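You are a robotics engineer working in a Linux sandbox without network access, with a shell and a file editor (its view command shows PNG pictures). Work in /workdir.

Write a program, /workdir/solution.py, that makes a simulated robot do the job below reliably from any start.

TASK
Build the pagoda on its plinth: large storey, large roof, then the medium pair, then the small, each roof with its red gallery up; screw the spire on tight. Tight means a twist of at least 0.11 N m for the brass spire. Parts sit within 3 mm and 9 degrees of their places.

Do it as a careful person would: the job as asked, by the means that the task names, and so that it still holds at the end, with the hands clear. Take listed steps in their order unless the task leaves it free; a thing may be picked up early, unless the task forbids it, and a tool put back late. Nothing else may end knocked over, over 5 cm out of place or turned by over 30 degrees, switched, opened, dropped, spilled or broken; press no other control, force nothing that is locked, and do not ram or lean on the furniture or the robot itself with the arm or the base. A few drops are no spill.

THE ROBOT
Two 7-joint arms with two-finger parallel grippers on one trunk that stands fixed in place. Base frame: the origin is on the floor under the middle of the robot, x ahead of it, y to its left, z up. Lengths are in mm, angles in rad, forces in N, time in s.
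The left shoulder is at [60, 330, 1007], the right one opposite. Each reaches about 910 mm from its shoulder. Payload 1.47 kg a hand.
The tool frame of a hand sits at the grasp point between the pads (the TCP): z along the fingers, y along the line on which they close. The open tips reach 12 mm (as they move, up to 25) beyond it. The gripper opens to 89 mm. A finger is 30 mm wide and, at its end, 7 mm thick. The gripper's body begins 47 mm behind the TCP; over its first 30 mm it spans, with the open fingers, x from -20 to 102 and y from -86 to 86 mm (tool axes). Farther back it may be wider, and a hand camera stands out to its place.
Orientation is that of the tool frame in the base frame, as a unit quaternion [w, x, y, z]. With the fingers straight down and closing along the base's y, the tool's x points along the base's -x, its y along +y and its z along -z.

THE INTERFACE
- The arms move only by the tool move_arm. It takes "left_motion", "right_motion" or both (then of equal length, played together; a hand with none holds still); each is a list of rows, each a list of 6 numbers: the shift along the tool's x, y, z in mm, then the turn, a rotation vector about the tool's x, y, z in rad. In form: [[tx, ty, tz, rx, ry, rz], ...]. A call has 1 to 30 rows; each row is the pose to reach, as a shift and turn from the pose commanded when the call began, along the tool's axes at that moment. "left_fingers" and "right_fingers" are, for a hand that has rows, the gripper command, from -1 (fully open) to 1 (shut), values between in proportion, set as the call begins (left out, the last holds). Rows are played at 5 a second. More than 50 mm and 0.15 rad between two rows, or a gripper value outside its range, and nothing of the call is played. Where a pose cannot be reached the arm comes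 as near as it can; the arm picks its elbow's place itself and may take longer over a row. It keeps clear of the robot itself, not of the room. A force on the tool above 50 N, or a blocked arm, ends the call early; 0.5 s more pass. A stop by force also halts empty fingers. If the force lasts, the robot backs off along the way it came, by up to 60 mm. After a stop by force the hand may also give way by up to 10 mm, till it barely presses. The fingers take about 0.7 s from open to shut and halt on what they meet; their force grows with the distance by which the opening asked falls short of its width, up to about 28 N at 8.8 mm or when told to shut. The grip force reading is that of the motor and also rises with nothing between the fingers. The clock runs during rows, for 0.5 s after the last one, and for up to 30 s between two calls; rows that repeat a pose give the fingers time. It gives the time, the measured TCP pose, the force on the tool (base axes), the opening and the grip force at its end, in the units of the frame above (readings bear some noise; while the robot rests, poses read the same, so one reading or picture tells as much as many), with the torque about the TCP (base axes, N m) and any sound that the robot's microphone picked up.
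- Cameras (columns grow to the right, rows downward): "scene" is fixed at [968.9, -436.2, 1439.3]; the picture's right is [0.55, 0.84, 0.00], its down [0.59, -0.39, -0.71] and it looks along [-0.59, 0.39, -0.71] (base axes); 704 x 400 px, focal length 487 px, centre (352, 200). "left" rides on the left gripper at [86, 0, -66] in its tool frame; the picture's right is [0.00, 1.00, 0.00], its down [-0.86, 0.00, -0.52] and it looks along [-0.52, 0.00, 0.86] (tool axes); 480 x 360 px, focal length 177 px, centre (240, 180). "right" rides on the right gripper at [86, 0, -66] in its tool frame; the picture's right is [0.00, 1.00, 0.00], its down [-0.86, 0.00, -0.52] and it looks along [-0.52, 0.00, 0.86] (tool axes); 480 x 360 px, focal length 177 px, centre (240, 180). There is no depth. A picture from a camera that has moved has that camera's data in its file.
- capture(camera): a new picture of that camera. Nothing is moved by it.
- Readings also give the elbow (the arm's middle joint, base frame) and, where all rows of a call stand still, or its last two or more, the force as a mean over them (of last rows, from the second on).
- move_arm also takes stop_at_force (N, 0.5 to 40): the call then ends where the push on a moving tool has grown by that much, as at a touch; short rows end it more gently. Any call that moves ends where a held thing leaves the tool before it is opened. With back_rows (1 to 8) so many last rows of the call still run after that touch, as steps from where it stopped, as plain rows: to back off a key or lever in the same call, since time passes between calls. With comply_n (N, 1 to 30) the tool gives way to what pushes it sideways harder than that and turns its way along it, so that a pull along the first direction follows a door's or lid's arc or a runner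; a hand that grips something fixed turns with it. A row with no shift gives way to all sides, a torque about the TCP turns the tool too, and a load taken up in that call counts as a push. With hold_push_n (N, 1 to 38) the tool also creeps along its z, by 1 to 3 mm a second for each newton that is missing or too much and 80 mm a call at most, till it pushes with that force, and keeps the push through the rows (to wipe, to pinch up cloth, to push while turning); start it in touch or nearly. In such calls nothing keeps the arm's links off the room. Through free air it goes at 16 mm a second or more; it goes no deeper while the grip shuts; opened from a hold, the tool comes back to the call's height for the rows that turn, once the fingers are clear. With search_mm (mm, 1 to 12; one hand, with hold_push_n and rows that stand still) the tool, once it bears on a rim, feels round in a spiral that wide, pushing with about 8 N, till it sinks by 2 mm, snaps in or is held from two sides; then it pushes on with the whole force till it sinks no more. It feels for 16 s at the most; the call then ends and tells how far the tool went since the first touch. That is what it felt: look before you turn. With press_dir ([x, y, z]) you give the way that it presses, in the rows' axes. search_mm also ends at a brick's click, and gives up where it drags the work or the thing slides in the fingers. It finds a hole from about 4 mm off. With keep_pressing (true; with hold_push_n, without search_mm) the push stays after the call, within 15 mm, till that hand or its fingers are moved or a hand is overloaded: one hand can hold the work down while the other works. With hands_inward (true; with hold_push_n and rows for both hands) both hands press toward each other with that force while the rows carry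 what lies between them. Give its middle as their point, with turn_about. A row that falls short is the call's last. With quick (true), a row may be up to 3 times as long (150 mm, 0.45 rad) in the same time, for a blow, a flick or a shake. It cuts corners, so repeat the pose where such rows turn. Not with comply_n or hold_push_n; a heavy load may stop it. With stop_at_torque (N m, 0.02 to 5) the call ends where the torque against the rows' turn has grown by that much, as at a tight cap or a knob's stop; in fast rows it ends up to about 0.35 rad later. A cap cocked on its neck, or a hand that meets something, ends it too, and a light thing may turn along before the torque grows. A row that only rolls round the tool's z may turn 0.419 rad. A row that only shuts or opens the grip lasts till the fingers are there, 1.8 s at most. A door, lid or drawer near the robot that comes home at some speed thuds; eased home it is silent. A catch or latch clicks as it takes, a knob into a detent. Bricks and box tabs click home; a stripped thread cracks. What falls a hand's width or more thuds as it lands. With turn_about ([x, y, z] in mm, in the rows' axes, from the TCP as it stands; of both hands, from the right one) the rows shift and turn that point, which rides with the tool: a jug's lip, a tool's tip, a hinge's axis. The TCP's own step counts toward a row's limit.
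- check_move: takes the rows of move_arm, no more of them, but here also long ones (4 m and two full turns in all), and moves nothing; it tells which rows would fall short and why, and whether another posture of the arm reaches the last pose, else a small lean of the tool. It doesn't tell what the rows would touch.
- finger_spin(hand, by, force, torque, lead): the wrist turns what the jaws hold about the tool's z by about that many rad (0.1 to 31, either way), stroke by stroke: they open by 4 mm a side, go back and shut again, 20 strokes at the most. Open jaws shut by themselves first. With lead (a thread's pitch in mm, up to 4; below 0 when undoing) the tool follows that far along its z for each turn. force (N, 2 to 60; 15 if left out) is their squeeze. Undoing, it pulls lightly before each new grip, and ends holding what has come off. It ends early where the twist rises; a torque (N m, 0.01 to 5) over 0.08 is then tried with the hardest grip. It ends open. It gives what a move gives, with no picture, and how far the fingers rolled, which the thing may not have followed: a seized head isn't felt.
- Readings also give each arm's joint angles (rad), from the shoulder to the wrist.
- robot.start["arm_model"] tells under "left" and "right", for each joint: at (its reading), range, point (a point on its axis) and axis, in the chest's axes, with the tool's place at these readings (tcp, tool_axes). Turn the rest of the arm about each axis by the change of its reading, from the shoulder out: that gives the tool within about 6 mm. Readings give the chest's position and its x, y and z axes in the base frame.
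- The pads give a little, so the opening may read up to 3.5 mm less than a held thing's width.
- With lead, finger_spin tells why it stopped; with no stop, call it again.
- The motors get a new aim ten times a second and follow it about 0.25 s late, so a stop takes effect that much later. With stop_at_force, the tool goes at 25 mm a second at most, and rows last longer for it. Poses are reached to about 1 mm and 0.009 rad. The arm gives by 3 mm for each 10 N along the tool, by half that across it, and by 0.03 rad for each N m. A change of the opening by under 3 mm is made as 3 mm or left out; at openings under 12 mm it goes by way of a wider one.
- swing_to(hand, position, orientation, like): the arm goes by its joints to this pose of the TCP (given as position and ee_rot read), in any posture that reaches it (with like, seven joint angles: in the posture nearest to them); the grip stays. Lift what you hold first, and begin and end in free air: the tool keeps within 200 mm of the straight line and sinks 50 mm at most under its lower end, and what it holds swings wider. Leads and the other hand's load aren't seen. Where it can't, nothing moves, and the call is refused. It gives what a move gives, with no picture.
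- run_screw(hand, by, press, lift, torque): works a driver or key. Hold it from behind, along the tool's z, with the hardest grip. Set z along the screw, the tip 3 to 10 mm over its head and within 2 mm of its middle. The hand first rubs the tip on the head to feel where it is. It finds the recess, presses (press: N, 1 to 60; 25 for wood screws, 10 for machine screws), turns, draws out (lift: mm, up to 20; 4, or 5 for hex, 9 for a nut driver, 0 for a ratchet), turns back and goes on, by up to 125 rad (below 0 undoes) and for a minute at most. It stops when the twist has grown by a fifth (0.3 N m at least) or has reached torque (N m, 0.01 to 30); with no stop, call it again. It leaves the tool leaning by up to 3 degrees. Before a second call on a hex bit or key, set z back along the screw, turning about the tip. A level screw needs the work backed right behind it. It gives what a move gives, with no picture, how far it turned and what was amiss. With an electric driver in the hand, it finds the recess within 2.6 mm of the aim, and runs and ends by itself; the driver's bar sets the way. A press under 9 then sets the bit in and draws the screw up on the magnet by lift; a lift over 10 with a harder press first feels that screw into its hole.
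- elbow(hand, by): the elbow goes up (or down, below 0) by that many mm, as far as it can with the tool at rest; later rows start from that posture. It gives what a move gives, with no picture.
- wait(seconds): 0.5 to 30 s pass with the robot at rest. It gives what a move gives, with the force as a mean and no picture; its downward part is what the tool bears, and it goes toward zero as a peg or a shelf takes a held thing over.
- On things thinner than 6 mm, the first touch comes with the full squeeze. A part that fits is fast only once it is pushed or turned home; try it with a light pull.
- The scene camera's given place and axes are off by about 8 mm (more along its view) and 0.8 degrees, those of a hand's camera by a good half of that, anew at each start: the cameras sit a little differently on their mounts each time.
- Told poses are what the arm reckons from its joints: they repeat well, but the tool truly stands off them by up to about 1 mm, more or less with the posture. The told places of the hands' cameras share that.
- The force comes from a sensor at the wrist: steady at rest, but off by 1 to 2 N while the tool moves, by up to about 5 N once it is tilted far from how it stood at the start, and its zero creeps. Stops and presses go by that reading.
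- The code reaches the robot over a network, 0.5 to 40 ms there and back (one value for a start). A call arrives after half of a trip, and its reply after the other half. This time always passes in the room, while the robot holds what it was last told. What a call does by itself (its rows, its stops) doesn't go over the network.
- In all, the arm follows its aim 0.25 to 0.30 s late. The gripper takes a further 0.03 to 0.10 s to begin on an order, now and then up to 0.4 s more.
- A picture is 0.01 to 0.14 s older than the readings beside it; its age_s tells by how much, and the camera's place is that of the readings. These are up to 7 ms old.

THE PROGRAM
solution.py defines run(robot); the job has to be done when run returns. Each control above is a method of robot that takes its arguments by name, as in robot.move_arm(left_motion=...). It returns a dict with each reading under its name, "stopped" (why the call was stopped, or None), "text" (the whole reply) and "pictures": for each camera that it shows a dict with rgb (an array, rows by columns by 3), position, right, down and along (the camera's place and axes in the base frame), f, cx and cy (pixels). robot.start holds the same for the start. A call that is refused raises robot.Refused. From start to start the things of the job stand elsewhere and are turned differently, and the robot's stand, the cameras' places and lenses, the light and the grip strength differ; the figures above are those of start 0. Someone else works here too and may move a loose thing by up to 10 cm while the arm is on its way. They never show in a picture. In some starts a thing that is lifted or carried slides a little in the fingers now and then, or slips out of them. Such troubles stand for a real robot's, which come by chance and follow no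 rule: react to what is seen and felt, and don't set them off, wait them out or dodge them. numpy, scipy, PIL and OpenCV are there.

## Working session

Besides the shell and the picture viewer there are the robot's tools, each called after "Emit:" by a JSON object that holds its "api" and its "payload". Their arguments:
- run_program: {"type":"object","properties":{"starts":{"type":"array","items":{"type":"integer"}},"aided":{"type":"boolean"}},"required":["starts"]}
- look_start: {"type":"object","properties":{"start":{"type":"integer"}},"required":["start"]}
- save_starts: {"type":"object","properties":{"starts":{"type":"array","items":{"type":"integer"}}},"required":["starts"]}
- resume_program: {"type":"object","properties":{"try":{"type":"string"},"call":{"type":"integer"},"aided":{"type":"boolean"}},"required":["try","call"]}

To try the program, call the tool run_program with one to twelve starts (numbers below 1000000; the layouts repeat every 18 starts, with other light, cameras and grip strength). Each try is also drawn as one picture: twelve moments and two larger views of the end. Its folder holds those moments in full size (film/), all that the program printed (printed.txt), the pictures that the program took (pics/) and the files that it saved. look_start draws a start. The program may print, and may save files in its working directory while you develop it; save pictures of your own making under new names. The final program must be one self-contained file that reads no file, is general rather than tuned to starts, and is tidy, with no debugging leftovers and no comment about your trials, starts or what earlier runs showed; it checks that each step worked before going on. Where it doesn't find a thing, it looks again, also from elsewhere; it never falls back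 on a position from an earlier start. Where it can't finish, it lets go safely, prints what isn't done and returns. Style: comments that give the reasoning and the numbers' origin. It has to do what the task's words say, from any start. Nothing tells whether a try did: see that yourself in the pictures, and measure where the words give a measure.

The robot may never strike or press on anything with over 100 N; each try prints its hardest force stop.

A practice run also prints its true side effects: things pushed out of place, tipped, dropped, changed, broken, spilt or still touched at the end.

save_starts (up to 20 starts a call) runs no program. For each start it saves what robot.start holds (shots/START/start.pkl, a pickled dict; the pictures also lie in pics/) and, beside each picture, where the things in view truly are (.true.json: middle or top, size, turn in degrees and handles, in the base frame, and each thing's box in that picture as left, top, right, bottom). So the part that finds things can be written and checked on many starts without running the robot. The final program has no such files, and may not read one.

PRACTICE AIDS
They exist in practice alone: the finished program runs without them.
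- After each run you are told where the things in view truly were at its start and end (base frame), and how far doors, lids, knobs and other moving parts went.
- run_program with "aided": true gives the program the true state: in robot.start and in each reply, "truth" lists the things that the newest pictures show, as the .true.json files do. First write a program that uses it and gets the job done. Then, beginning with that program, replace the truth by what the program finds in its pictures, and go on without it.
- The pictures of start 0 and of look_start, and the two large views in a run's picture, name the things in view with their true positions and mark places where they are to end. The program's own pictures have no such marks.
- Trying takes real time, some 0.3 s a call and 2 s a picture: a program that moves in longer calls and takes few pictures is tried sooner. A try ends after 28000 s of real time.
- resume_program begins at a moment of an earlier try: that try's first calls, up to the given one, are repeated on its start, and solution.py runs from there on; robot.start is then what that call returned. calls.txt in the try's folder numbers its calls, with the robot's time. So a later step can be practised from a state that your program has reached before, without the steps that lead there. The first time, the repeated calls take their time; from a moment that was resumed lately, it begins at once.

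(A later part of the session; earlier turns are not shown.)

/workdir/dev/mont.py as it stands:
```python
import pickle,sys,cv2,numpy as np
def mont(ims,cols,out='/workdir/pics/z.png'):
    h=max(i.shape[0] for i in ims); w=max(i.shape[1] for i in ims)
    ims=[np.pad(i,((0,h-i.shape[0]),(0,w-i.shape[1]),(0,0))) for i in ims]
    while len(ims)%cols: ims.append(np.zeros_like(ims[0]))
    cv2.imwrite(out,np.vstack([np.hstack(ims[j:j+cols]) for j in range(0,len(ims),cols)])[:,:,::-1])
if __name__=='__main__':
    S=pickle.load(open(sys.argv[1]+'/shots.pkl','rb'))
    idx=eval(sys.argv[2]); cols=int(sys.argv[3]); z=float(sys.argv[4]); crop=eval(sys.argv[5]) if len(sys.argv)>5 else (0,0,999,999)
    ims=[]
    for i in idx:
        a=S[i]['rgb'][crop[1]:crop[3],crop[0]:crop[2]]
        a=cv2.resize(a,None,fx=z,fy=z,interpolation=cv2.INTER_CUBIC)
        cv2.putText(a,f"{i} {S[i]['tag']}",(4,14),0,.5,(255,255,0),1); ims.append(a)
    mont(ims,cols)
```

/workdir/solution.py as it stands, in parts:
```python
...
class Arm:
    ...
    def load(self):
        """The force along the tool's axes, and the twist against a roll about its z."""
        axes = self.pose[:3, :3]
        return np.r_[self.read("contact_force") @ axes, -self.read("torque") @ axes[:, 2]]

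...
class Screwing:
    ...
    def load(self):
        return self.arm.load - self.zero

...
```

Emit:
{"api": "run_program", "payload": {"starts": [150,151,152,153,154,155,156,157,158,159,160,161]}}

```text
start 150: the program ran to its end; ended at 610 s after 319 calls; force stops 0; side effects: none; picture: runs/050_start150/film.png
truly, at the start (base frame, mm): pagoda plinth middle [470.0, -55.0, 853.0], turned -90.0 degrees; large pagoda storey middle [428.0, -153.0, 776.0], turned 1.0 degrees; large pagoda roof middle [467.0, 96.0, 772.0], turned -106.0 degrees; medium pagoda storey middle [350.0, 144.0, 774.0], turned -72.0 degrees; medium pagoda roof middle [481.0, -259.0, 772.0], turned -61.0 degrees; small pagoda storey middle [340.0, 50.0, 772.0], turned -86.0 degrees; small pagoda roof middle [343.0, -83.0, 772.0], turned 7.0 degrees; brass spire middle [290.0, 179.0, 768.0], turned -106.0 degrees; fabric mist bottle middle [510.0, -554.0, 1191.0], turned -100.0 degrees; new paperback middle [608.0, 42.0, 782.0], turned -97.0 degrees; recipe card middle [595.0, 210.0, 761.0], turned -86.0 degrees; paperback book middle [605.0, 40.0, 768.0], turned -84.0 degrees; eject key middle [621.0, -484.0, 905.0], slid to -0.0 (shut 0.0, open 8.0); cassette middle [590.0, -260.0, 764.0], turned -82.0 degrees; recipe card middle [695.0, 225.0, 761.0], turned -93.0 degrees; rubber stamp middle [750.0, 110.0, 799.0], turned -90.0 degrees
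truly, at the end (base frame, mm): pagoda plinth middle [471.0, -55.0, 853.0], turned -91.0 degrees; large pagoda storey middle [471.0, -55.0, 798.0], turned -90.0 degrees; large pagoda roof middle [471.0, -56.0, 825.0], turned -91.0 degrees; medium pagoda roof middle [470.0, -56.0, 876.0], turned -1.0 degrees; small pagoda storey middle [470.0, -56.0, 900.0], turned 179.0 degrees; small pagoda roof middle [471.0, -55.0, 924.0], turned 90.0 degrees; brass spire middle [471.0, -55.0, 971.0], turned -163.0 degrees; fabric mist bottle middle [510.0, -554.0, 1191.0], turned -100.0 degrees; cassette middle [590.0, -260.0, 764.0], turned -82.0 degrees; eject key middle [621.0, -484.0, 905.0], slid to -0.0 (shut 0.0, open 8.0); radio rewind key middle [648.0, -492.0, 970.0], slid to -0.0 (shut 0.0, open 2.0); cassette middle [595.0, -130.0, 764.0], turned -100.0 degrees
truly, parts that move: eject key slides from 0 (shut) to 8 (open) mm: -0 at the start, -0 to -0 on the way, -0 at the end; right bench drawer slides from 0 (shut) to 320 (open) mm: 0 at the start, 0 to 0 on the way, 0 at the end; disc player skip key slides from 0 (shut) to 2 (open) mm: -0 at the start, -0 to -0 on the way, -0 at the end; disc player open catch slides from 0 (shut) to 6 (open) mm: -0 at the start, -0 to -0 on the way, -0 at the end; disc player play key slides from 0 (shut) to 2 (open) mm: -0 at the start, -0 to -0 on the way, -0 at the end; disc player lid turns from 0 (shut) to 100 (open) degrees: 0.1 at the start, 0.1 to 0.1 on the way, 0.1 at the end; cassette tray slides from 0 (shut) to 86 (open) mm: 0.3 at the start, 0.3 to 0.3 on the way, 0.3 at the end; radio rewind key slides from 0 (shut) to 2 (open) mm: -0 at the start, -0 to -0 on the way, -0 at the end
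The spire has taken a twist of 0.21 N m.
The pagoda is built and its spire is tight.

start 151: the program ran to its end; ended at 941 s after 486 calls; force stops 0; side effects: none; picture: runs/050_start151/film.png
truly, at the start (base frame, mm): pagoda plinth middle [574.0, -100.0, 853.0], turned -72.0 degrees; large pagoda storey middle [439.0, -145.0, 776.0], turned 83.0 degrees; large pagoda roof middle [539.0, 225.0, 772.0], turned 29.0 degrees; medium pagoda storey middle [597.0, 108.0, 774.0], turned 59.0 degrees; medium pagoda roof middle [571.0, -272.0, 772.0], turned 17.0 degrees; small pagoda storey middle [461.0, -224.0, 772.0], turned 129.0 degrees; small pagoda roof middle [450.0, 0.0, 772.0], turned -85.0 degrees; brass spire middle [525.0, 72.0, 769.0], turned 174.0 degrees; recipe card middle [695.0, 210.0, 761.0], turned -86.0 degrees; new paperback middle [708.0, 42.0, 782.0], turned -97.0 degrees; paperback book middle [705.0, 40.0, 768.0], turned -84.0 degrees; right bench drawer middle [589.0, 35.0, 645.0], slid to 0.0 (shut 0.0, open 320.0)
truly, at the end (base frame, mm): pagoda plinth middle [574.0, -100.0, 853.0], turned -73.0 degrees; large pagoda roof middle [574.0, -99.0, 825.0], turned -72.0 degrees; medium pagoda roof middle [574.0, -99.0, 876.0], turned 18.0 degrees; small pagoda storey middle [574.0, -99.0, 900.0], turned 108.0 degrees; small pagoda roof middle [574.0, -100.0, 924.0], turned -72.0 degrees; brass spire middle [574.0, -100.0, 971.0], turned -100.0 degrees; fabric mist bottle middle [610.0, -554.0, 1191.0], turned -100.0 degrees
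truly, parts that move: right bench drawer slides from 0 (shut) to 320 (open) mm: 0 at the start, 0 to 0 on the way, 0 at the end; disc player play key slides from 0 (shut) to 2 (open) mm: -0 at the start, -0 to -0 on the way, -0 at the end; disc player skip key slides from 0 (shut) to 2 (open) mm: -0 at the start, -0 to -0 on the way, -0 at the end; disc player open catch slides from 0 (shut) to 6 (open) mm: -0 at the start, -0 to -0 on the way, -0 at the end; eject key slides from 0 (shut) to 8 (open) mm: -0 at the start, -0 to -0 on the way, -0 at the end; radio volume dial turns from 0 (shut) to 270 (open) degrees: 0 at the start, 0 to 0 on the way, 0 at the end; radio rewind key slides from 0 (shut) to 2 (open) mm: -0 at the start, -0 to -0 on the way, -0 at the end; radio play key slides from 0 (shut) to 2 (open) mm: -0 at the start, -0 to -0 on the way, -0 at the end
Mishap: a move was stopped in row 15 (right hand): the held thing left the tool.
Mishap: no arm has a clear way.
Mishap: a move was stopped in row 8 (left hand): the held thing left the tool.
Mishap: the small roof is not where it should be.
The spire has taken a twist of 0.34 N m.
The pagoda is built and its spire is tight.

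start 152: the program ran to its end; ended at 627 s after 352 calls; force stops 0; side effects: none; picture: runs/050_start152/film.png
truly, at the start (base frame, mm): pagoda plinth middle [567.0, -14.0, 853.0], turned -68.0 degrees; large pagoda storey middle [445.0, -134.0, 776.0], turned 82.0 degrees; large pagoda roof middle [556.0, 218.0, 772.0], turned 172.0 degrees; medium pagoda storey middle [442.0, 206.0, 774.0], turned 17.0 degrees; medium pagoda roof middle [580.0, -173.0, 772.0], turned -97.0 degrees; small pagoda storey middle [466.0, -210.0, 772.0], turned 149.0 degrees; small pagoda roof middle [437.0, -1.0, 772.0], turned -92.0 degrees; brass spire middle [459.0, 89.0, 769.0], turned -92.0 degrees; new paperback middle [708.0, 92.0, 782.0], turned -97.0 degrees; recipe card middle [695.0, 260.0, 761.0], turned -86.0 degrees; paperback book middle [705.0, 90.0, 768.0], turned -84.0 degrees; right bench drawer middle [589.0, 85.0, 645.0], slid to 0.0 (shut 0.0, open 320.0); cassette middle [695.0, -80.0, 764.0], turned -100.0 degrees
truly, at the end (base frame, mm): pagoda plinth middle [569.0, -12.0, 853.0], turned -69.0 degrees; large pagoda storey middle [569.0, -13.0, 798.0], turned 111.0 degrees; large pagoda roof middle [569.0, -12.0, 825.0], turned -159.0 degrees; medium pagoda storey middle [569.0, -12.0, 851.0], turned 21.0 degrees; medium pagoda roof middle [569.0, -12.0, 876.0], turned 111.0 degrees; small pagoda roof middle [568.0, -13.0, 924.0], turned 21.0 degrees; brass spire middle [569.0, -12.0, 971.0], turned -144.0 degrees; fabric mist bottle middle [610.0, -504.0, 1191.0], turned -100.0 degrees
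truly, parts that move: right bench drawer slides from 0 (shut) to 320 (open) mm: 0 at the start, 0 to 0 on the way, 0 at the end; disc player play key slides from 0 (shut) to 2 (open) mm: -0 at the start, -0 to -0 on the way, -0 at the end; disc player skip key slides from 0 (shut) to 2 (open) mm: -0 at the start, -0 to -0 on the way, -0 at the end; disc player open catch slides from 0 (shut) to 6 (open) mm: -0 at the start, -0 to -0 on the way, -0 at the end; eject key slides from 0 (shut) to 8 (open) mm: -0 at the start, -0 to -0 on the way, -0 at the end; disc player lid turns from 0 (shut) to 100 (open) degrees: 0.1 at the start, 0.1 to 0.1 on the way, 0.1 at the end; cassette tray slides from 0 (shut) to 86 (open) mm: 0.3 at the start, 0.3 to 0.3 on the way, 0.3 at the end; radio volume dial turns from 0 (shut) to 270 (open) degrees: 0 at the start, 0 to 0 on the way, 0 at the end
The spire has taken a twist of 0.32 N m.
The pagoda is built and its spire is tight.

start 153: the program ran to its end; ended at 657 s after 363 calls; force stops 0; side effects: none; picture: runs/050_start153/film.png
truly, at the start (base frame, mm): pagoda plinth middle [662.0, -100.0, 853.0], turned -118.0 degrees; large pagoda storey middle [552.0, -163.0, 776.0], turned -90.0 degrees; large pagoda roof middle [647.0, 50.0, 772.0], turned -72.0 degrees; medium pagoda storey middle [543.0, 76.0, 774.0], turned 148.0 degrees; medium pagoda roof middle [686.0, -222.0, 772.0], turned 4.0 degrees; small pagoda storey middle [571.0, -275.0, 772.0], turned -42.0 degrees; small pagoda roof middle [543.0, -83.0, 772.0], turned -165.0 degrees; brass spire middle [541.0, 202.0, 769.0], turned -40.0 degrees; fabric mist bottle middle [710.0, -554.0, 1191.0], turned -100.0 degrees; recipe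 card middle [795.0, 210.0, 761.0], turned -86.0 degrees; new paperback middle [808.0, 42.0, 782.0], turned -97.0 degrees; cassette middle [790.0, -260.0, 764.0], turned -82.0 degrees
truly, at the end (base frame, mm): pagoda plinth middle [663.0, -99.0, 853.0], turned -122.0 degrees; large pagoda roof middle [663.0, -100.0, 825.0], turned -122.0 degrees; medium pagoda roof middle [663.0, -100.0, 876.0], turned 58.0 degrees; small pagoda roof middle [663.0, -100.0, 924.0], turned -120.0 degrees; brass spire middle [663.0, -99.0, 971.0], turned 161.0 degrees
truly, parts that move: eject key slides from 0 (shut) to 8 (open) mm: -0 at the start, -0 to -0 on the way, -0 at the end; right bench drawer slides from 0 (shut) to 320 (open) mm: 0 at the start, 0 to 0 on the way, 0 at the end; disc player skip key slides from 0 (shut) to 2 (open) mm: -0 at the start, -0 to -0 on the way, -0 at the end; disc player open catch slides from 0 (shut) to 6 (open) mm: -0 at the start, -0 to -0 on the way, -0 at the end; disc player play key slides from 0 (shut) to 2 (open) mm: -0 at the start, -0 to -0 on the way, -0 at the end; radio rewind key slides from 0 (shut) to 2 (open) mm: -0 at the start, -0 to -0 on the way, -0 at the end; disc player lid turns from 0 (shut) to 100 (open) degrees: 0.1 at the start, 0.1 to 0.1 on the way, 0.1 at the end; radio volume dial turns from 0 (shut) to 270 (open) degrees: 0 at the start, 0 to 0 on the way, 0 at the end
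Mishap: the large storey is not where it should be.
The spire has taken a twist of 0.36 N m.
The pagoda is built and its spire is tight.

start 154: the program ran to its end; ended at 610 s after 334 calls; force stops 0; side effects: none; picture: runs/050_start154/film.png
truly, at the start (base frame, mm): pagoda plinth middle [510.0, -49.0, 853.0], turned -82.0 degrees; large pagoda storey middle [370.0, -120.0, 776.0], turned -95.0 degrees; large pagoda roof middle [512.0, 73.0, 772.0], turned -94.0 degrees; medium pagoda storey middle [400.0, 118.0, 774.0], turned -58.0 degrees; medium pagoda roof middle [414.0, -227.0, 772.0], turned -179.0 degrees; small pagoda storey middle [544.0, -248.0, 772.0], turned 57.0 degrees; small pagoda roof middle [396.0, -22.0, 772.0], turned 108.0 degrees; brass spire middle [507.0, 175.0, 769.0], turned 112.0 degrees; new paperback middle [658.0, 42.0, 782.0], turned -97.0 degrees; paperback book middle [655.0, 40.0, 768.0], turned -84.0 degrees; recipe card middle [645.0, 210.0, 761.0], turned -86.0 degrees; cassette middle [640.0, -260.0, 764.0], turned -82.0 degrees; cassette middle [645.0, -130.0, 764.0], turned -100.0 degrees; radio volume dial middle [708.0, -485.0, 1027.0], turned to 0.0 degrees (shut 0.0, open 270.0); eject key middle [671.0, -484.0, 905.0], slid to -0.0 (shut 0.0, open 8.0); radio rewind key middle [698.0, -492.0, 970.0], slid to -0.0 (shut 0.0, open 2.0)
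truly, at the end (base frame, mm): pagoda plinth middle [508.0, -49.0, 853.0], turned -83.0 degrees; large pagoda storey middle [508.0, -49.0, 798.0], turned 7.0 degrees; large pagoda roof middle [507.0, -49.0, 825.0], turned -83.0 degrees; medium pagoda storey middle [507.0, -50.0, 851.0], turned -83.0 degrees; medium pagoda roof middle [507.0, -49.0, 876.0], turned -83.0 degrees; small pagoda storey middle [507.0, -49.0, 900.0], turned 7.0 degrees; small pagoda roof middle [507.0, -49.0, 924.0], turned -172.0 degrees; brass spire middle [508.0, -49.0, 971.0], turned 152.0 degrees; fabric mist bottle middle [560.0, -554.0, 1191.0], turned -100.0 degrees; boxed cassette middle [626.0, -602.0, 1179.0], turned 180.0 degrees; boxed cassette middle [645.0, -601.0, 1179.0], turned 180.0 degrees; boxed cassette middle [663.0, -599.0, 1179.0], turned 180.0 degrees
truly, parts that move: radio volume dial turns from 0 (shut) to 270 (open) degrees: 0 at the start, 0 to 0 on the way, 0 at the end; eject key slides from 0 (shut) to 8 (open) mm: -0 at the start, -0 to -0 on the way, -0 at the end; radio rewind key slides from 0 (shut) to 2 (open) mm: -0 at the start, -0 to -0 on the way, -0 at the end; right bench drawer slides from 0 (shut) to 320 (open) mm: 0 at the start, 0 to 0 on the way, 0 at the end; disc player play key slides from 0 (shut) to 2 (open) mm: -0 at the start, -0 to -0 on the way, -0 at the end; disc player skip key slides from 0 (shut) to 2 (open) mm: -0 at the start, -0 to -0 on the way, -0 at the end; disc player open catch slides from 0 (shut) to 6 (open) mm: -0 at the start, -0 to -0 on the way, -0 at the end; radio play key slides from 0 (shut) to 2 (open) mm: -0 at the start, -0 to -0 on the way, -0 at the end
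The spire has taken a twist of 0.28 N m.
The pagoda is built and its spire is tight.

start 155: the program ran to its end; ended at 667 s after 348 calls; force stops 0; side effects: none; picture: runs/050_start155/film.png
truly, at the start (base frame, mm): pagoda plinth middle [640.0, 62.0, 853.0], turned 84.0 degrees; large pagoda storey middle [567.0, -54.0, 776.0], turned -7.0 degrees; large pagoda roof middle [608.0, 185.0, 772.0], turned 100.0 degrees; medium pagoda storey middle [538.0, 296.0, 774.0], turned -6.0 degrees; medium pagoda roof middle [659.0, -61.0, 772.0], turned -102.0 degrees; small pagoda storey middle [533.0, -143.0, 772.0], turned -154.0 degrees; small pagoda roof middle [529.0, 47.0, 772.0], turned -30.0 degrees; brass spire middle [504.0, 210.0, 769.0], turned 174.0 degrees; cassette middle [790.0, -160.0, 764.0], turned -82.0 degrees
truly, at the end (base frame, mm): pagoda plinth middle [641.0, 62.0, 853.0], turned 83.0 degrees; large pagoda roof middle [641.0, 62.0, 825.0], turned 83.0 degrees; medium pagoda roof middle [641.0, 62.0, 876.0], turned -97.0 degrees; small pagoda roof middle [641.0, 62.0, 924.0], turned 173.0 degrees; brass spire middle [641.0, 62.0, 971.0], turned 146.0 degrees
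truly, parts that move: eject key slides from 0 (shut) to 8 (open) mm: -0 at the start, -0 to -0 on the way, -0 at the end; radio rewind key slides from 0 (shut) to 2 (open) mm: -0 at the start, -0 to -0 on the way, -0 at the end; right bench drawer slides from 0 (shut) to 320 (open) mm: 0 at the start, 0 to 0 on the way, 0 at the end; disc player open catch slides from 0 (shut) to 6 (open) mm: -0 at the start, -0 to -0 on the way, -0 at the end; disc player play key slides from 0 (shut) to 2 (open) mm: -0 at the start, -0 to -0 on the way, -0 at the end; disc player skip key slides from 0 (shut) to 2 (open) mm: -0 at the start, -0 to -0 on the way, -0 at the end; disc player lid turns from 0 (shut) to 100 (open) degrees: 0.1 at the start, 0.1 to 0.1 on the way, 0.1 at the end; radio volume dial turns from 0 (shut) to 270 (open) degrees: 0 at the start, 0 to 0 on the way, 0 at the end
The spire has taken a twist of 0.29 N m.
The pagoda is built and its spire is tight.

start 156: the program ran to its end; ended at 651 s after 350 calls; force stops 0; side effects: none; picture: runs/050_start156/film.png
truly, at the start (base frame, mm): pagoda plinth middle [577.0, 121.0, 853.0], turned 87.0 degrees; large pagoda storey middle [492.0, -132.0, 776.0], turned -98.0 degrees; large pagoda roof middle [560.0, 262.0, 772.0], turned -76.0 degrees; medium pagoda storey middle [432.0, 7.0, 774.0], turned 106.0 degrees; medium pagoda roof middle [531.0, -16.0, 772.0], turned 125.0 degrees; small pagoda storey middle [594.0, -120.0, 772.0], turned -54.0 degrees; small pagoda roof middle [484.0, 392.0, 772.0], turned -125.0 degrees; brass spire middle [442.0, 152.0, 769.0], turned -20.0 degrees; cassette middle [695.0, 20.0, 764.0], turned -100.0 degrees; cassette middle [690.0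, -110.0, 764.0], turned -82.0 degrees; new paperback middle [708.0, 192.0, 782.0], turned -97.0 degrees; disc player skip key middle [825.0, 6.0, 801.0], slid to -0.0 (shut 0.0, open 2.0); paperback book middle [705.0, 190.0, 768.0], turned -84.0 degrees; cassette middle [780.0, -105.0, 764.0], turned -95.0 degrees; disc player play key middle [825.0, 35.0, 801.0], slid to -0.0 (shut 0.0, open 2.0); recipe card middle [695.0, 360.0, 761.0], turned -86.0 degrees
truly, at the end (base frame, mm): pagoda plinth middle [578.0, 120.0, 853.0], turned 85.0 degrees; large pagoda roof middle [578.0, 120.0, 825.0], turned -96.0 degrees; medium pagoda roof middle [578.0, 120.0, 876.0], turned 85.0 degrees; small pagoda roof middle [578.0, 120.0, 924.0], turned -94.0 degrees; brass spire middle [578.0, 120.0, 971.0], turned 145.0 degrees
truly, parts that move: disc player skip key slides from 0 (shut) to 2 (open) mm: -0 at the start, -0 to -0 on the way, -0 at the end; disc player play key slides from 0 (shut) to 2 (open) mm: -0 at the start, -0 to -0 on the way, -0 at the end; right bench drawer slides from 0 (shut) to 320 (open) mm: 0 at the start, 0 to 0 on the way, 0 at the end; disc player open catch slides from 0 (shut) to 6 (open) mm: -0 at the start, -0 to -0 on the way, -0 at the end; eject key slides from 0 (shut) to 8 (open) mm: -0 at the start, -0 to -0 on the way, -0 at the end; radio rewind key slides from 0 (shut) to 2 (open) mm: -0 at the start, -0 to -0 on the way, -0 at the end; cassette tray slides from 0 (shut) to 86 (open) mm: 0.3 at the start, 0.3 to 0.3 on the way, 0.3 at the end; radio volume dial turns from 0 (shut) to 270 (open) degrees: 0 at the start, 0 to 0 on the way, 0 at the end
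The spire has taken a twist of 0.26 N m.
The pagoda is built and its spire is tight.

start 157: the program ran to its end; ended at 632 s after 348 calls; force stops 0; side effects: none; picture: runs/050_start157/film.png
truly, at the start (base frame, mm): pagoda plinth middle [683.0, 66.0, 853.0], turned -180.0 degrees; large pagoda storey middle [576.0, -37.0, 776.0], turned 89.0 degrees; large pagoda roof middle [571.0, 192.0, 772.0], turned 15.0 degrees; medium pagoda storey middle [690.0, 258.0, 774.0], turned 15.0 degrees; medium pagoda roof middle [585.0, -135.0, 772.0], turned -126.0 degrees; small pagoda storey middle [686.0, -36.0, 772.0], turned 160.0 degrees; small pagoda roof middle [566.0, 57.0, 772.0], turned 163.0 degrees; brass spire middle [571.0, 307.0, 769.0], turned 148.0 degrees; cassette middle [790.0, -160.0, 764.0], turned -82.0 degrees; cassette middle [795.0, -30.0, 764.0], turned -100.0 degrees
truly, at the end (base frame, mm): pagoda plinth middle [681.0, 67.0, 853.0], turned -179.0 degrees; large pagoda roof middle [680.0, 67.0, 825.0], turned 3.0 degrees; medium pagoda roof middle [681.0, 67.0, 876.0], turned -87.0 degrees; small pagoda roof middle [681.0, 67.0, 924.0], turned -178.0 degrees; brass spire middle [681.0, 67.0, 971.0], turned -109.0 degrees
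truly, parts that move: right bench drawer slides from 0 (shut) to 320 (open) mm: 0 at the start, 0 to 0 on the way, 0 at the end; disc player open catch slides from 0 (shut) to 6 (open) mm: -0 at the start, -0 to -0 on the way, -0 at the end; disc player play key slides from 0 (shut) to 2 (open) mm: -0 at the start, -0 to -0 on the way, -0 at the end; disc player skip key slides from 0 (shut) to 2 (open) mm: -0 at the start, -0 to -0 on the way, -0 at the end; eject key slides from 0 (shut) to 8 (open) mm: -0 at the start, -0 to -0 on the way, -0 at the end; disc player lid turns from 0 (shut) to 100 (open) degrees: 0.1 at the start, 0.1 to 0.1 on the way, 0.1 at the end; cassette tray slides from 0 (shut) to 86 (open) mm: 0.3 at the start, 0.3 to 0.3 on the way, 0.3 at the end; radio rewind key slides from 0 (shut) to 2 (open) mm: -0 at the start, -0 to -0 on the way, -0 at the end
The spire has taken a twist of 0.34 N m.
The pagoda is built and its spire is tight.

start 158: the program ran to its end; ended at 748 s after 401 calls; force stops 0; side effects: none; picture: runs/050_start158/film.png
truly, at the start (base frame, mm): pagoda plinth middle [623.0, 217.0, 853.0], turned -90.0 degrees; large pagoda storey middle [501.0, 182.0, 776.0], turned 2.0 degrees; large pagoda roof middle [614.0, 376.0, 772.0], turned 173.0 degrees; medium pagoda storey middle [526.0, 261.0, 774.0], turned 145.0 degrees; medium pagoda roof middle [617.0, -38.0, 772.0], turned -114.0 degrees; small pagoda storey middle [569.0, 109.0, 772.0], turned 18.0 degrees; small pagoda roof middle [577.0, -143.0, 772.0], turned -86.0 degrees; brass spire middle [444.0, 306.0, 769.0], turned -32.0 degrees; cassette middle [740.0, -110.0, 764.0], turned -82.0 degrees; cassette middle [745.0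, 20.0, 764.0], turned -100.0 degrees; fabric mist bottle middle [660.0, -404.0, 1191.0], turned -100.0 degrees; eject key middle [771.0, -334.0, 905.0], slid to -0.0 (shut 0.0, open 8.0); radio rewind key middle [798.0, -342.0, 970.0], slid to -0.0 (shut 0.0, open 2.0); radio volume dial middle [808.0, -335.0, 1027.0], turned to 0.0 degrees (shut 0.0, open 270.0); cassette middle [830.0, -105.0, 764.0], turned -95.0 degrees
truly, at the end (base frame, mm): pagoda plinth middle [625.0, 217.0, 853.0], turned -91.0 degrees; large pagoda storey middle [624.0, 217.0, 798.0], turned -91.0 degrees; large pagoda roof middle [625.0, 217.0, 825.0], turned 180.0 degrees; medium pagoda storey middle [625.0, 217.0, 851.0], turned 89.0 degrees; medium pagoda roof middle [625.0, 217.0, 876.0], turned -91.0 degrees; small pagoda storey middle [625.0, 217.0, 900.0], turned -1.0 degrees; small pagoda roof middle [624.0, 216.0, 924.0], turned -91.0 degrees; brass spire middle [625.0, 217.0, 971.0], turned 137.0 degrees; fabric mist bottle middle [660.0, -404.0, 1191.0], turned -100.0 degrees
truly, parts that move: eject key slides from 0 (shut) to 8 (open) mm: -0 at the start, -0 to -0 on the way, -0 at the end; radio rewind key slides from 0 (shut) to 2 (open) mm: -0 at the start, -0 to -0 on the way, -0 at the end; radio volume dial turns from 0 (shut) to 270 (open) degrees: 0 at the start, 0 to 0 on the way, 0 at the end; disc player play key slides from 0 (shut) to 2 (open) mm: -0 at the start, -0 to -0 on the way, -0 at the end; disc player open catch slides from 0 (shut) to 6 (open) mm: -0 at the start, -0 to -0 on the way, -0 at the end; disc player skip key slides from 0 (shut) to 2 (open) mm: -0 at the start, -0 to -0 on the way, -0 at the end; right bench drawer slides from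 0 (shut) to 320 (open) mm: 0 at the start, 0 to 0 on the way, 0 at the end; radio play key slides from 0 (shut) to 2 (open) mm: -0 at the start, -0 to -0 on the way, -0 at the end
Mishap: a move was stopped in row 9 (left hand): the held thing left the tool.
The spire has taken a twist of 0.37 N m.
The pagoda is built and its spire is tight.

start 159: the program ran to its end; ended at 662 s after 369 calls; force stops 0; side effects: none; picture: runs/050_start159/film.png
truly, at the start (base frame, mm): pagoda plinth middle [535.0, 64.0, 853.0], turned -96.0 degrees; large pagoda storey middle [563.0, -168.0, 776.0], turned 51.0 degrees; large pagoda roof middle [561.0, 227.0, 772.0], turned -58.0 degrees; medium pagoda storey middle [436.0, -36.0, 774.0], turned 10.0 degrees; medium pagoda roof middle [530.0, -50.0, 772.0], turned -96.0 degrees; small pagoda storey middle [452.0, -190.0, 772.0], turned 175.0 degrees; small pagoda roof middle [425.0, 137.0, 772.0], turned -178.0 degrees; brass spire middle [403.0, 363.0, 769.0], turned 128.0 degrees; cassette middle [695.0, -30.0, 764.0], turned -100.0 degrees; cassette middle [690.0, -160.0, 764.0], turned -82.0 degrees; eject key middle [721.0, -384.0, 905.0], slid to -0.0 (shut 0.0, open 8.0); new paperback middle [708.0, 142.0, 782.0], turned -97.0 degrees; fabric mist bottle middle [610.0, -454.0, 1191.0], turned -100.0 degrees; paperback book middle [705.0, 140.0, 768.0], turned -84.0 degrees; cassette middle [780.0, -155.0, 764.0], turned -95.0 degrees; disc player skip key middle [825.0, -44.0, 801.0], slid to -0.0 (shut 0.0, open 2.0)
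truly, at the end (base frame, mm): pagoda plinth middle [535.0, 63.0, 853.0], turned -96.0 degrees; large pagoda roof middle [535.0, 64.0, 825.0], turned -93.0 degrees; medium pagoda roof middle [535.0, 64.0, 876.0], turned -93.0 degrees; small pagoda storey middle [535.0, 64.0, 900.0], turned -3.0 degrees; small pagoda roof middle [535.0, 63.0, 924.0], turned 179.0 degrees; brass spire middle [535.0, 63.0, 971.0], turned 136.0 degrees; fabric mist bottle middle [610.0, -454.0, 1191.0], turned -100.0 degrees; boxed cassette middle [676.0, -502.0, 1179.0], turned 180.0 degrees
truly, parts that move: eject key slides from 0 (shut) to 8 (open) mm: -0 at the start, -0 to -0 on the way, -0 at the end; disc player skip key slides from 0 (shut) to 2 (open) mm: -0 at the start, -0 to -0 on the way, -0 at the end; disc player play key slides from 0 (shut) to 2 (open) mm: -0 at the start, -0 to -0 on the way, -0 at the end; disc player open catch slides from 0 (shut) to 6 (open) mm: -0 at the start, -0 to -0 on the way, -0 at the end; right bench drawer slides from 0 (shut) to 320 (open) mm: 0 at the start, 0 to 0 on the way, 0 at the end; radio rewind key slides from 0 (shut) to 2 (open) mm: -0 at the start, -0 to -0 on the way, -0 at the end; radio volume dial turns from 0 (shut) to 270 (open) degrees: 0 at the start, 0 to 0 on the way, 0 at the end; cassette tray slides from 0 (shut) to 86 (open) mm: 0.3 at the start, 0.3 to 0.3 on the way, 0.3 at the end
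The spire has taken a twist of 0.29 N m.
The pagoda is built and its spire is tight.

start 160: the program ran to its end; ended at 608 s after 342 calls; force stops 0; side effects: none; picture: runs/050_start160/film.png
truly, at the start (base frame, mm): pagoda plinth middle [559.0, 119.0, 853.0], turned -85.0 degrees; large pagoda storey middle [445.0, -2.0, 776.0], turned 31.0 degrees; large pagoda roof middle [517.0, 237.0, 772.0], turned -2.0 degrees; medium pagoda storey middle [586.0, 403.0, 774.0], turned -164.0 degrees; medium pagoda roof middle [535.0, -107.0, 772.0], turned -81.0 degrees; small pagoda storey middle [438.0, -128.0, 772.0], turned -90.0 degrees; small pagoda roof middle [448.0, 107.0, 772.0], turned -41.0 degrees; brass spire middle [592.0, -1.0, 769.0], turned -176.0 degrees; cassette middle [690.0, -110.0, 764.0], turned -82.0 degrees; recipe card middle [695.0, 360.0, 761.0], turned -86.0 degrees; cassette middle [695.0, 20.0, 764.0], turned -100.0 degrees; new paperback middle [708.0, 192.0, 782.0], turned -97.0 degrees; paperback book middle [705.0, 190.0, 768.0], turned -84.0 degrees; cassette middle [780.0, -105.0, 764.0], turned -95.0 degrees; right bench drawer middle [589.0, 185.0, 645.0], slid to 0.0 (shut 0.0, open 320.0); recipe card middle [795.0, 375.0, 761.0], turned -93.0 degrees
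truly, at the end (base frame, mm): pagoda plinth middle [560.0, 121.0, 853.0], turned -87.0 degrees; large pagoda roof middle [560.0, 120.0, 825.0], turned 3.0 degrees; medium pagoda roof middle [560.0, 121.0, 876.0], turned -87.0 degrees; small pagoda storey middle [560.0, 121.0, 900.0], turned 93.0 degrees; small pagoda roof middle [560.0, 121.0, 924.0], turned -85.0 degrees; brass spire middle [560.0, 121.0, 971.0], turned 130.0 degrees; fabric mist bottle middle [610.0, -404.0, 1191.0], turned -100.0 degrees; spray head middle [608.0, -413.0, 1214.0], turned -100.0 degrees; boxed cassette middle [677.0, -452.0, 1179.0], turned 180.0 degrees
truly, parts that move: right bench drawer slides from 0 (shut) to 320 (open) mm: 0 at the start, 0 to 0 on the way, 0 at the end; disc player open catch slides from 0 (shut) to 6 (open) mm: -0 at the start, -0 to -0 on the way, -0 at the end; disc player play key slides from 0 (shut) to 2 (open) mm: -0 at the start, -0 to -0 on the way, -0 at the end; disc player skip key slides from 0 (shut) to 2 (open) mm: -0 at the start, -0 to -0 on the way, -0 at the end; eject key slides from 0 (shut) to 8 (open) mm: -0 at the start, -0 to -0 on the way, -0 at the end; radio volume dial turns from 0 (shut) to 270 (open) degrees: 0 at the start, 0 to 0 on the way, 0 at the end; cassette tray slides from 0 (shut) to 86 (open) mm: 0.3 at the start, 0.3 to 0.3 on the way, 0.3 at the end; radio rewind key slides from 0 (shut) to 2 (open) mm: -0 at the start, -0 to -0 on the way, -0 at the end
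The spire has taken a twist of 0.37 N m.
The pagoda is built and its spire is tight.

start 161: the program ran to its end; ended at 617 s after 350 calls; force stops 0; side effects: none; picture: runs/050_start161/film.png
truly, at the start (base frame, mm): pagoda plinth middle [580.0, 23.0, 853.0], turned -88.0 degrees; large pagoda storey middle [578.0, -184.0, 776.0], turned 0.0 degrees; large pagoda roof middle [580.0, 170.0, 772.0], turned -89.0 degrees; medium pagoda storey middle [547.0, 348.0, 774.0], turned -170.0 degrees; medium pagoda roof middle [559.0, -92.0, 772.0], turned -91.0 degrees; small pagoda storey middle [465.0, -168.0, 772.0], turned -54.0 degrees; small pagoda roof middle [464.0, -74.0, 772.0], turned 81.0 degrees; brass spire middle [451.0, 101.0, 769.0], turned 72.0 degrees; cassette middle [690.0, -160.0, 764.0], turned -82.0 degrees; eject key middle [721.0, -384.0, 905.0], slid to -0.0 (shut 0.0, open 8.0); radio rewind key middle [748.0, -392.0, 970.0], slid to -0.0 (shut 0.0, open 2.0); radio volume dial middle [758.0, -385.0, 1027.0], turned to 0.0 degrees (shut 0.0, open 270.0); cassette middle [695.0, -30.0, 764.0], turned -100.0 degrees; new paperback middle [708.0, 142.0, 782.0], turned -97.0 degrees; paperback book middle [705.0, 140.0, 768.0], turned -84.0 degrees; recipe card middle [695.0, 310.0, 761.0], turned -86.0 degrees
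truly, at the end (base frame, mm): pagoda plinth middle [581.0, 23.0, 853.0], turned -91.0 degrees; large pagoda storey middle [581.0, 23.0, 798.0], turned 90.0 degrees; large pagoda roof middle [581.0, 23.0, 825.0], turned -90.0 degrees; medium pagoda storey middle [581.0, 23.0, 851.0], turned 178.0 degrees; medium pagoda roof middle [581.0, 23.0, 876.0], turned -89.0 degrees; small pagoda storey middle [581.0, 23.0, 900.0], turned -90.0 degrees; small pagoda roof middle [580.0, 23.0, 924.0], turned 91.0 degrees; brass spire middle [581.0, 23.0, 971.0], turned -86.0 degrees
truly, parts that move: eject key slides from 0 (shut) to 8 (open) mm: -0 at the start, -0 to -0 on the way, -0 at the end; radio rewind key slides from 0 (shut) to 2 (open) mm: -0 at the start, -0 to -0 on the way, -0 at the end; radio volume dial turns from 0 (shut) to 270 (open) degrees: 0 at the start, 0 to 0 on the way, 0 at the end; disc player play key slides from 0 (shut) to 2 (open) mm: -0 at the start, -0 to -0 on the way, -0 at the end; disc player skip key slides from 0 (shut) to 2 (open) mm: -0 at the start, -0 to -0 on the way, -0 at the end; disc player open catch slides from 0 (shut) to 6 (open) mm: -0 at the start, -0 to -0 on the way, -0 at the end; right bench drawer slides from 0 (shut) to 320 (open) mm: 0 at the start, 0 to 0 on the way, 0 at the end; radio play key slides from 0 (shut) to 2 (open) mm: -0 at the start, -0 to -0 on the way, -0 at the end
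The spire has taken a twist of 0.25 N m.
The pagoda is built and its spire is tight.
```

```bash
cd /workdir && cmp solution.py dev/solution_050.py && echo same; grep -c -E "DBG|open\(|pickle" solution.py; python3 - <<'PY'
import sys; sys.path.insert(0,'dev')
from mont import mont
import cv2,glob,json,numpy as np
P={150:(471,-55),151:(574,-100),152:(569,-12),153:(663,-99),154:(508,-49),155:(641,62),156:(578,120),157:(681,67),158:(625,217),159:(535,63),160:(560,121),161:(581,23)}
ims=[]
for n,p in P.items():
    f=sorted(glob.glob(f'runs/050_start{n}/pics/*_scene.png'))[-1]; j=json.load(open(f[:-3]+'json'))
    if n==150: print(j)
    a=cv2.imread(f)[:,:,::-1]
    try:
        d=np.r_[p,880]-j['position']; u=j['cx']+j['f']*d@j['right']/(d@j['along']); v=j['cy']+j['f']*d@j['down']/(d@j['along'])
        a=cv2.resize(cv2.getRectSubPix(np.ascontiguousarray(a),(130,170),(float(u),float(v))),None,fx=2.4,fy=2.4,interpolation=cv2.INTER_CUBIC)
    except Exception as e: print('uncropped',e); a=a.copy()
    cv2.putText(a,str(n),(4,16),0,.6,(255,255,0),2); ims.append(a)
mont(ims,4)
PY
```

```text
same
0
{'position': [881.1, 207.9, 1474.3], 'right': [-0.4757, 0.8796, 0.0], 'down': [0.615, 0.3326, -0.715], 'along': [-0.6289, -0.3401, -0.6991], 'f': 549.5, 'cx': 352.0, 'cy': 200.0, 'age_s': 0.038}
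```

View /workdir/pics/z.png

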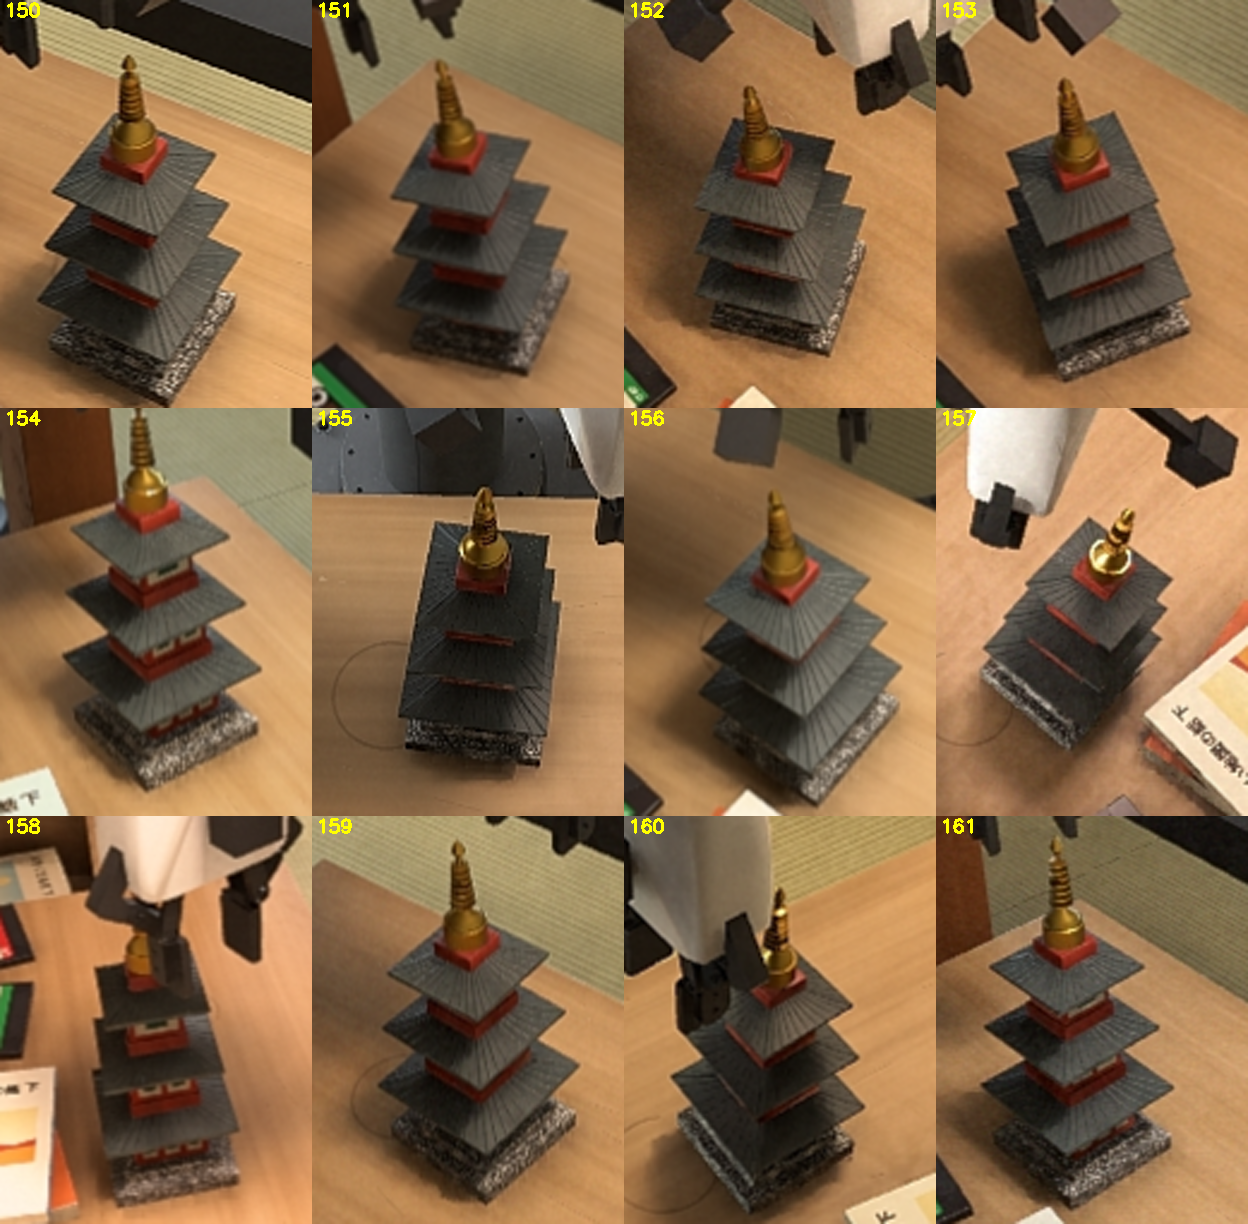

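View /workdir/runs/050_start151/film.png

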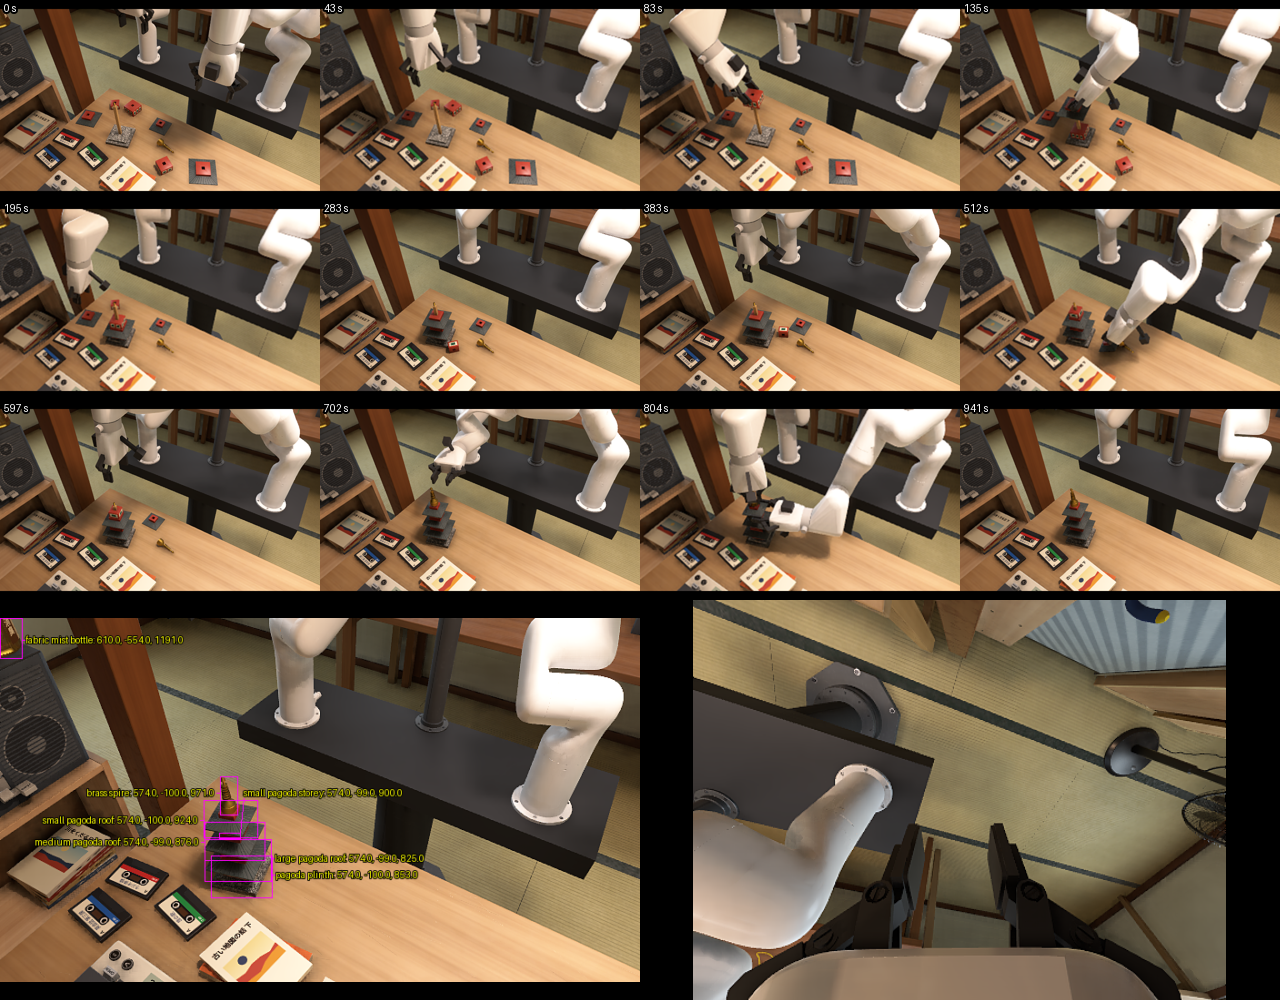

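```bash
cd /workdir && for r in runs/050_start1* runs/046_start132 runs/041_start114; do echo "$r grips $(grep -c wait $r/calls.txt) calls-after-last-grip $(tac $r/calls.txt | awk '/wait/{print NR-1; exit}') $(grep -o 'twist of [0-9.]*' $r/printed.txt) slips $(grep -c 'left the tool' $r/printed.txt)"; done; python3 - <<'PY'
import sys; sys.path.insert(0,'dev')
from mont import mont
import cv2,glob,json,numpy as np,os
ims=[]
for n,p in ((150,(471,-55)),(154,(508,-49))):
    F=sorted(glob.glob(f'runs/050_start{n}/pics/*.png'))[-4:]
    for f in (F[0],F[2],F[1],F[3]):
        j=json.load(open(f[:-3]+'json')); a=np.ascontiguousarray(cv2.imread(f)[:,:,::-1])
        d=np.r_[p,945]-j['position']; z=d@j['along']; u=j['cx']+j['f']*d@j['right']/z; v=j['cy']+j['f']*d@j['down']/z; s=int(100*j['f']/z)
        a=cv2.resize(cv2.getRectSubPix(a,(s,s),(float(u),float(v))),(320,320),interpolation=cv2.INTER_CUBIC)
        cv2.putText(a,f'{n} {os.path.basename(f)}',(4,16),0,.55,(255,255,0),2); ims.append(a)
mont(ims,4)
PY
```

```text
runs/050_start150 grips 21 calls-after-last-grip 16 twist of 0.21 slips 0
runs/050_start151 grips 21 calls-after-last-grip 20 twist of 0.34 slips 2
runs/050_start152 grips 21 calls-after-last-grip 22 twist of 0.32 slips 0
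runs/050_start153 grips 21 calls-after-last-grip 22 twist of 0.36 slips 0
runs/050_start154 grips 21 calls-after-last-grip 19 twist of 0.28 slips 0
runs/050_start155 grips 21 calls-after-last-grip 24 twist of 0.29 slips 0
runs/050_start156 grips 21 calls-after-last-grip 17 twist of 0.26 slips 0
runs/050_start157 grips 21 calls-after-last-grip 18 twist of 0.34 slips 0
runs/050_start158 grips 21 calls-after-last-grip 20 twist of 0.37 slips 1
runs/050_start159 grips 21 calls-after-last-grip 18 twist of 0.29 slips 0
runs/050_start160 grips 21 calls-after-last-grip 19 twist of 0.37 slips 0
runs/050_start161 grips 20 calls-after-last-grip 20 twist of 0.25 slips 0
runs/046_start132 grips 21 calls-after-last-grip 16 twist of 0.35 slips 0
runs/041_start114 grips 21 calls-after-last-grip 16 twist of 0.36 slips 1
```

View /workdir/pics/z.png

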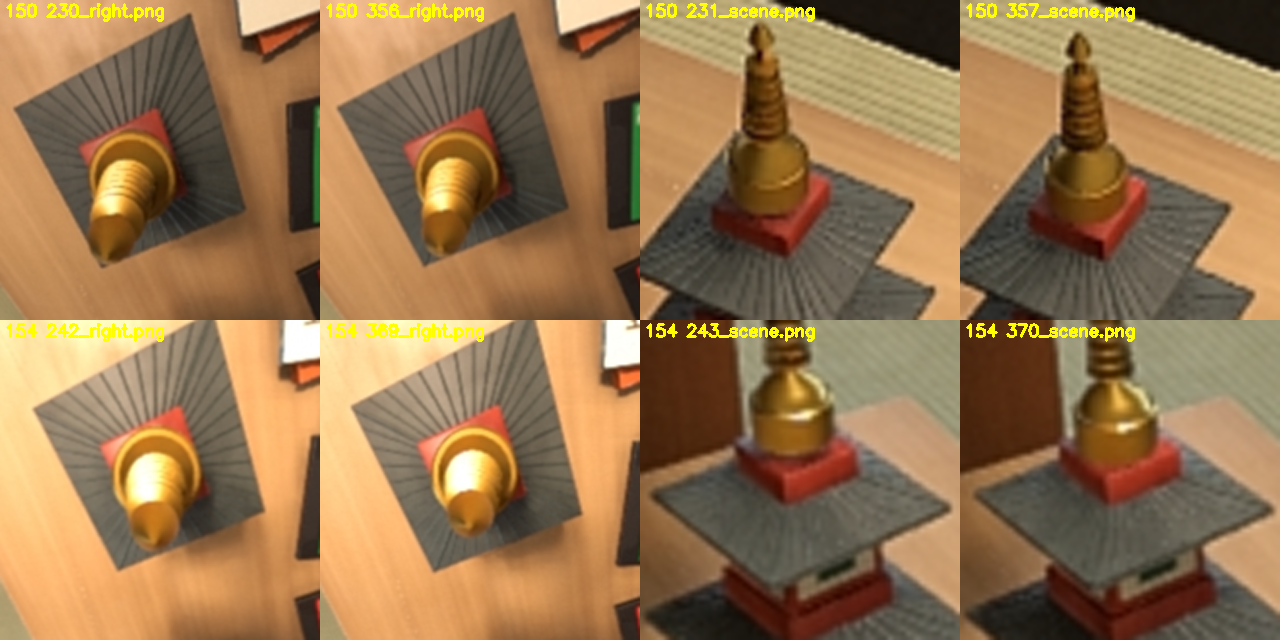

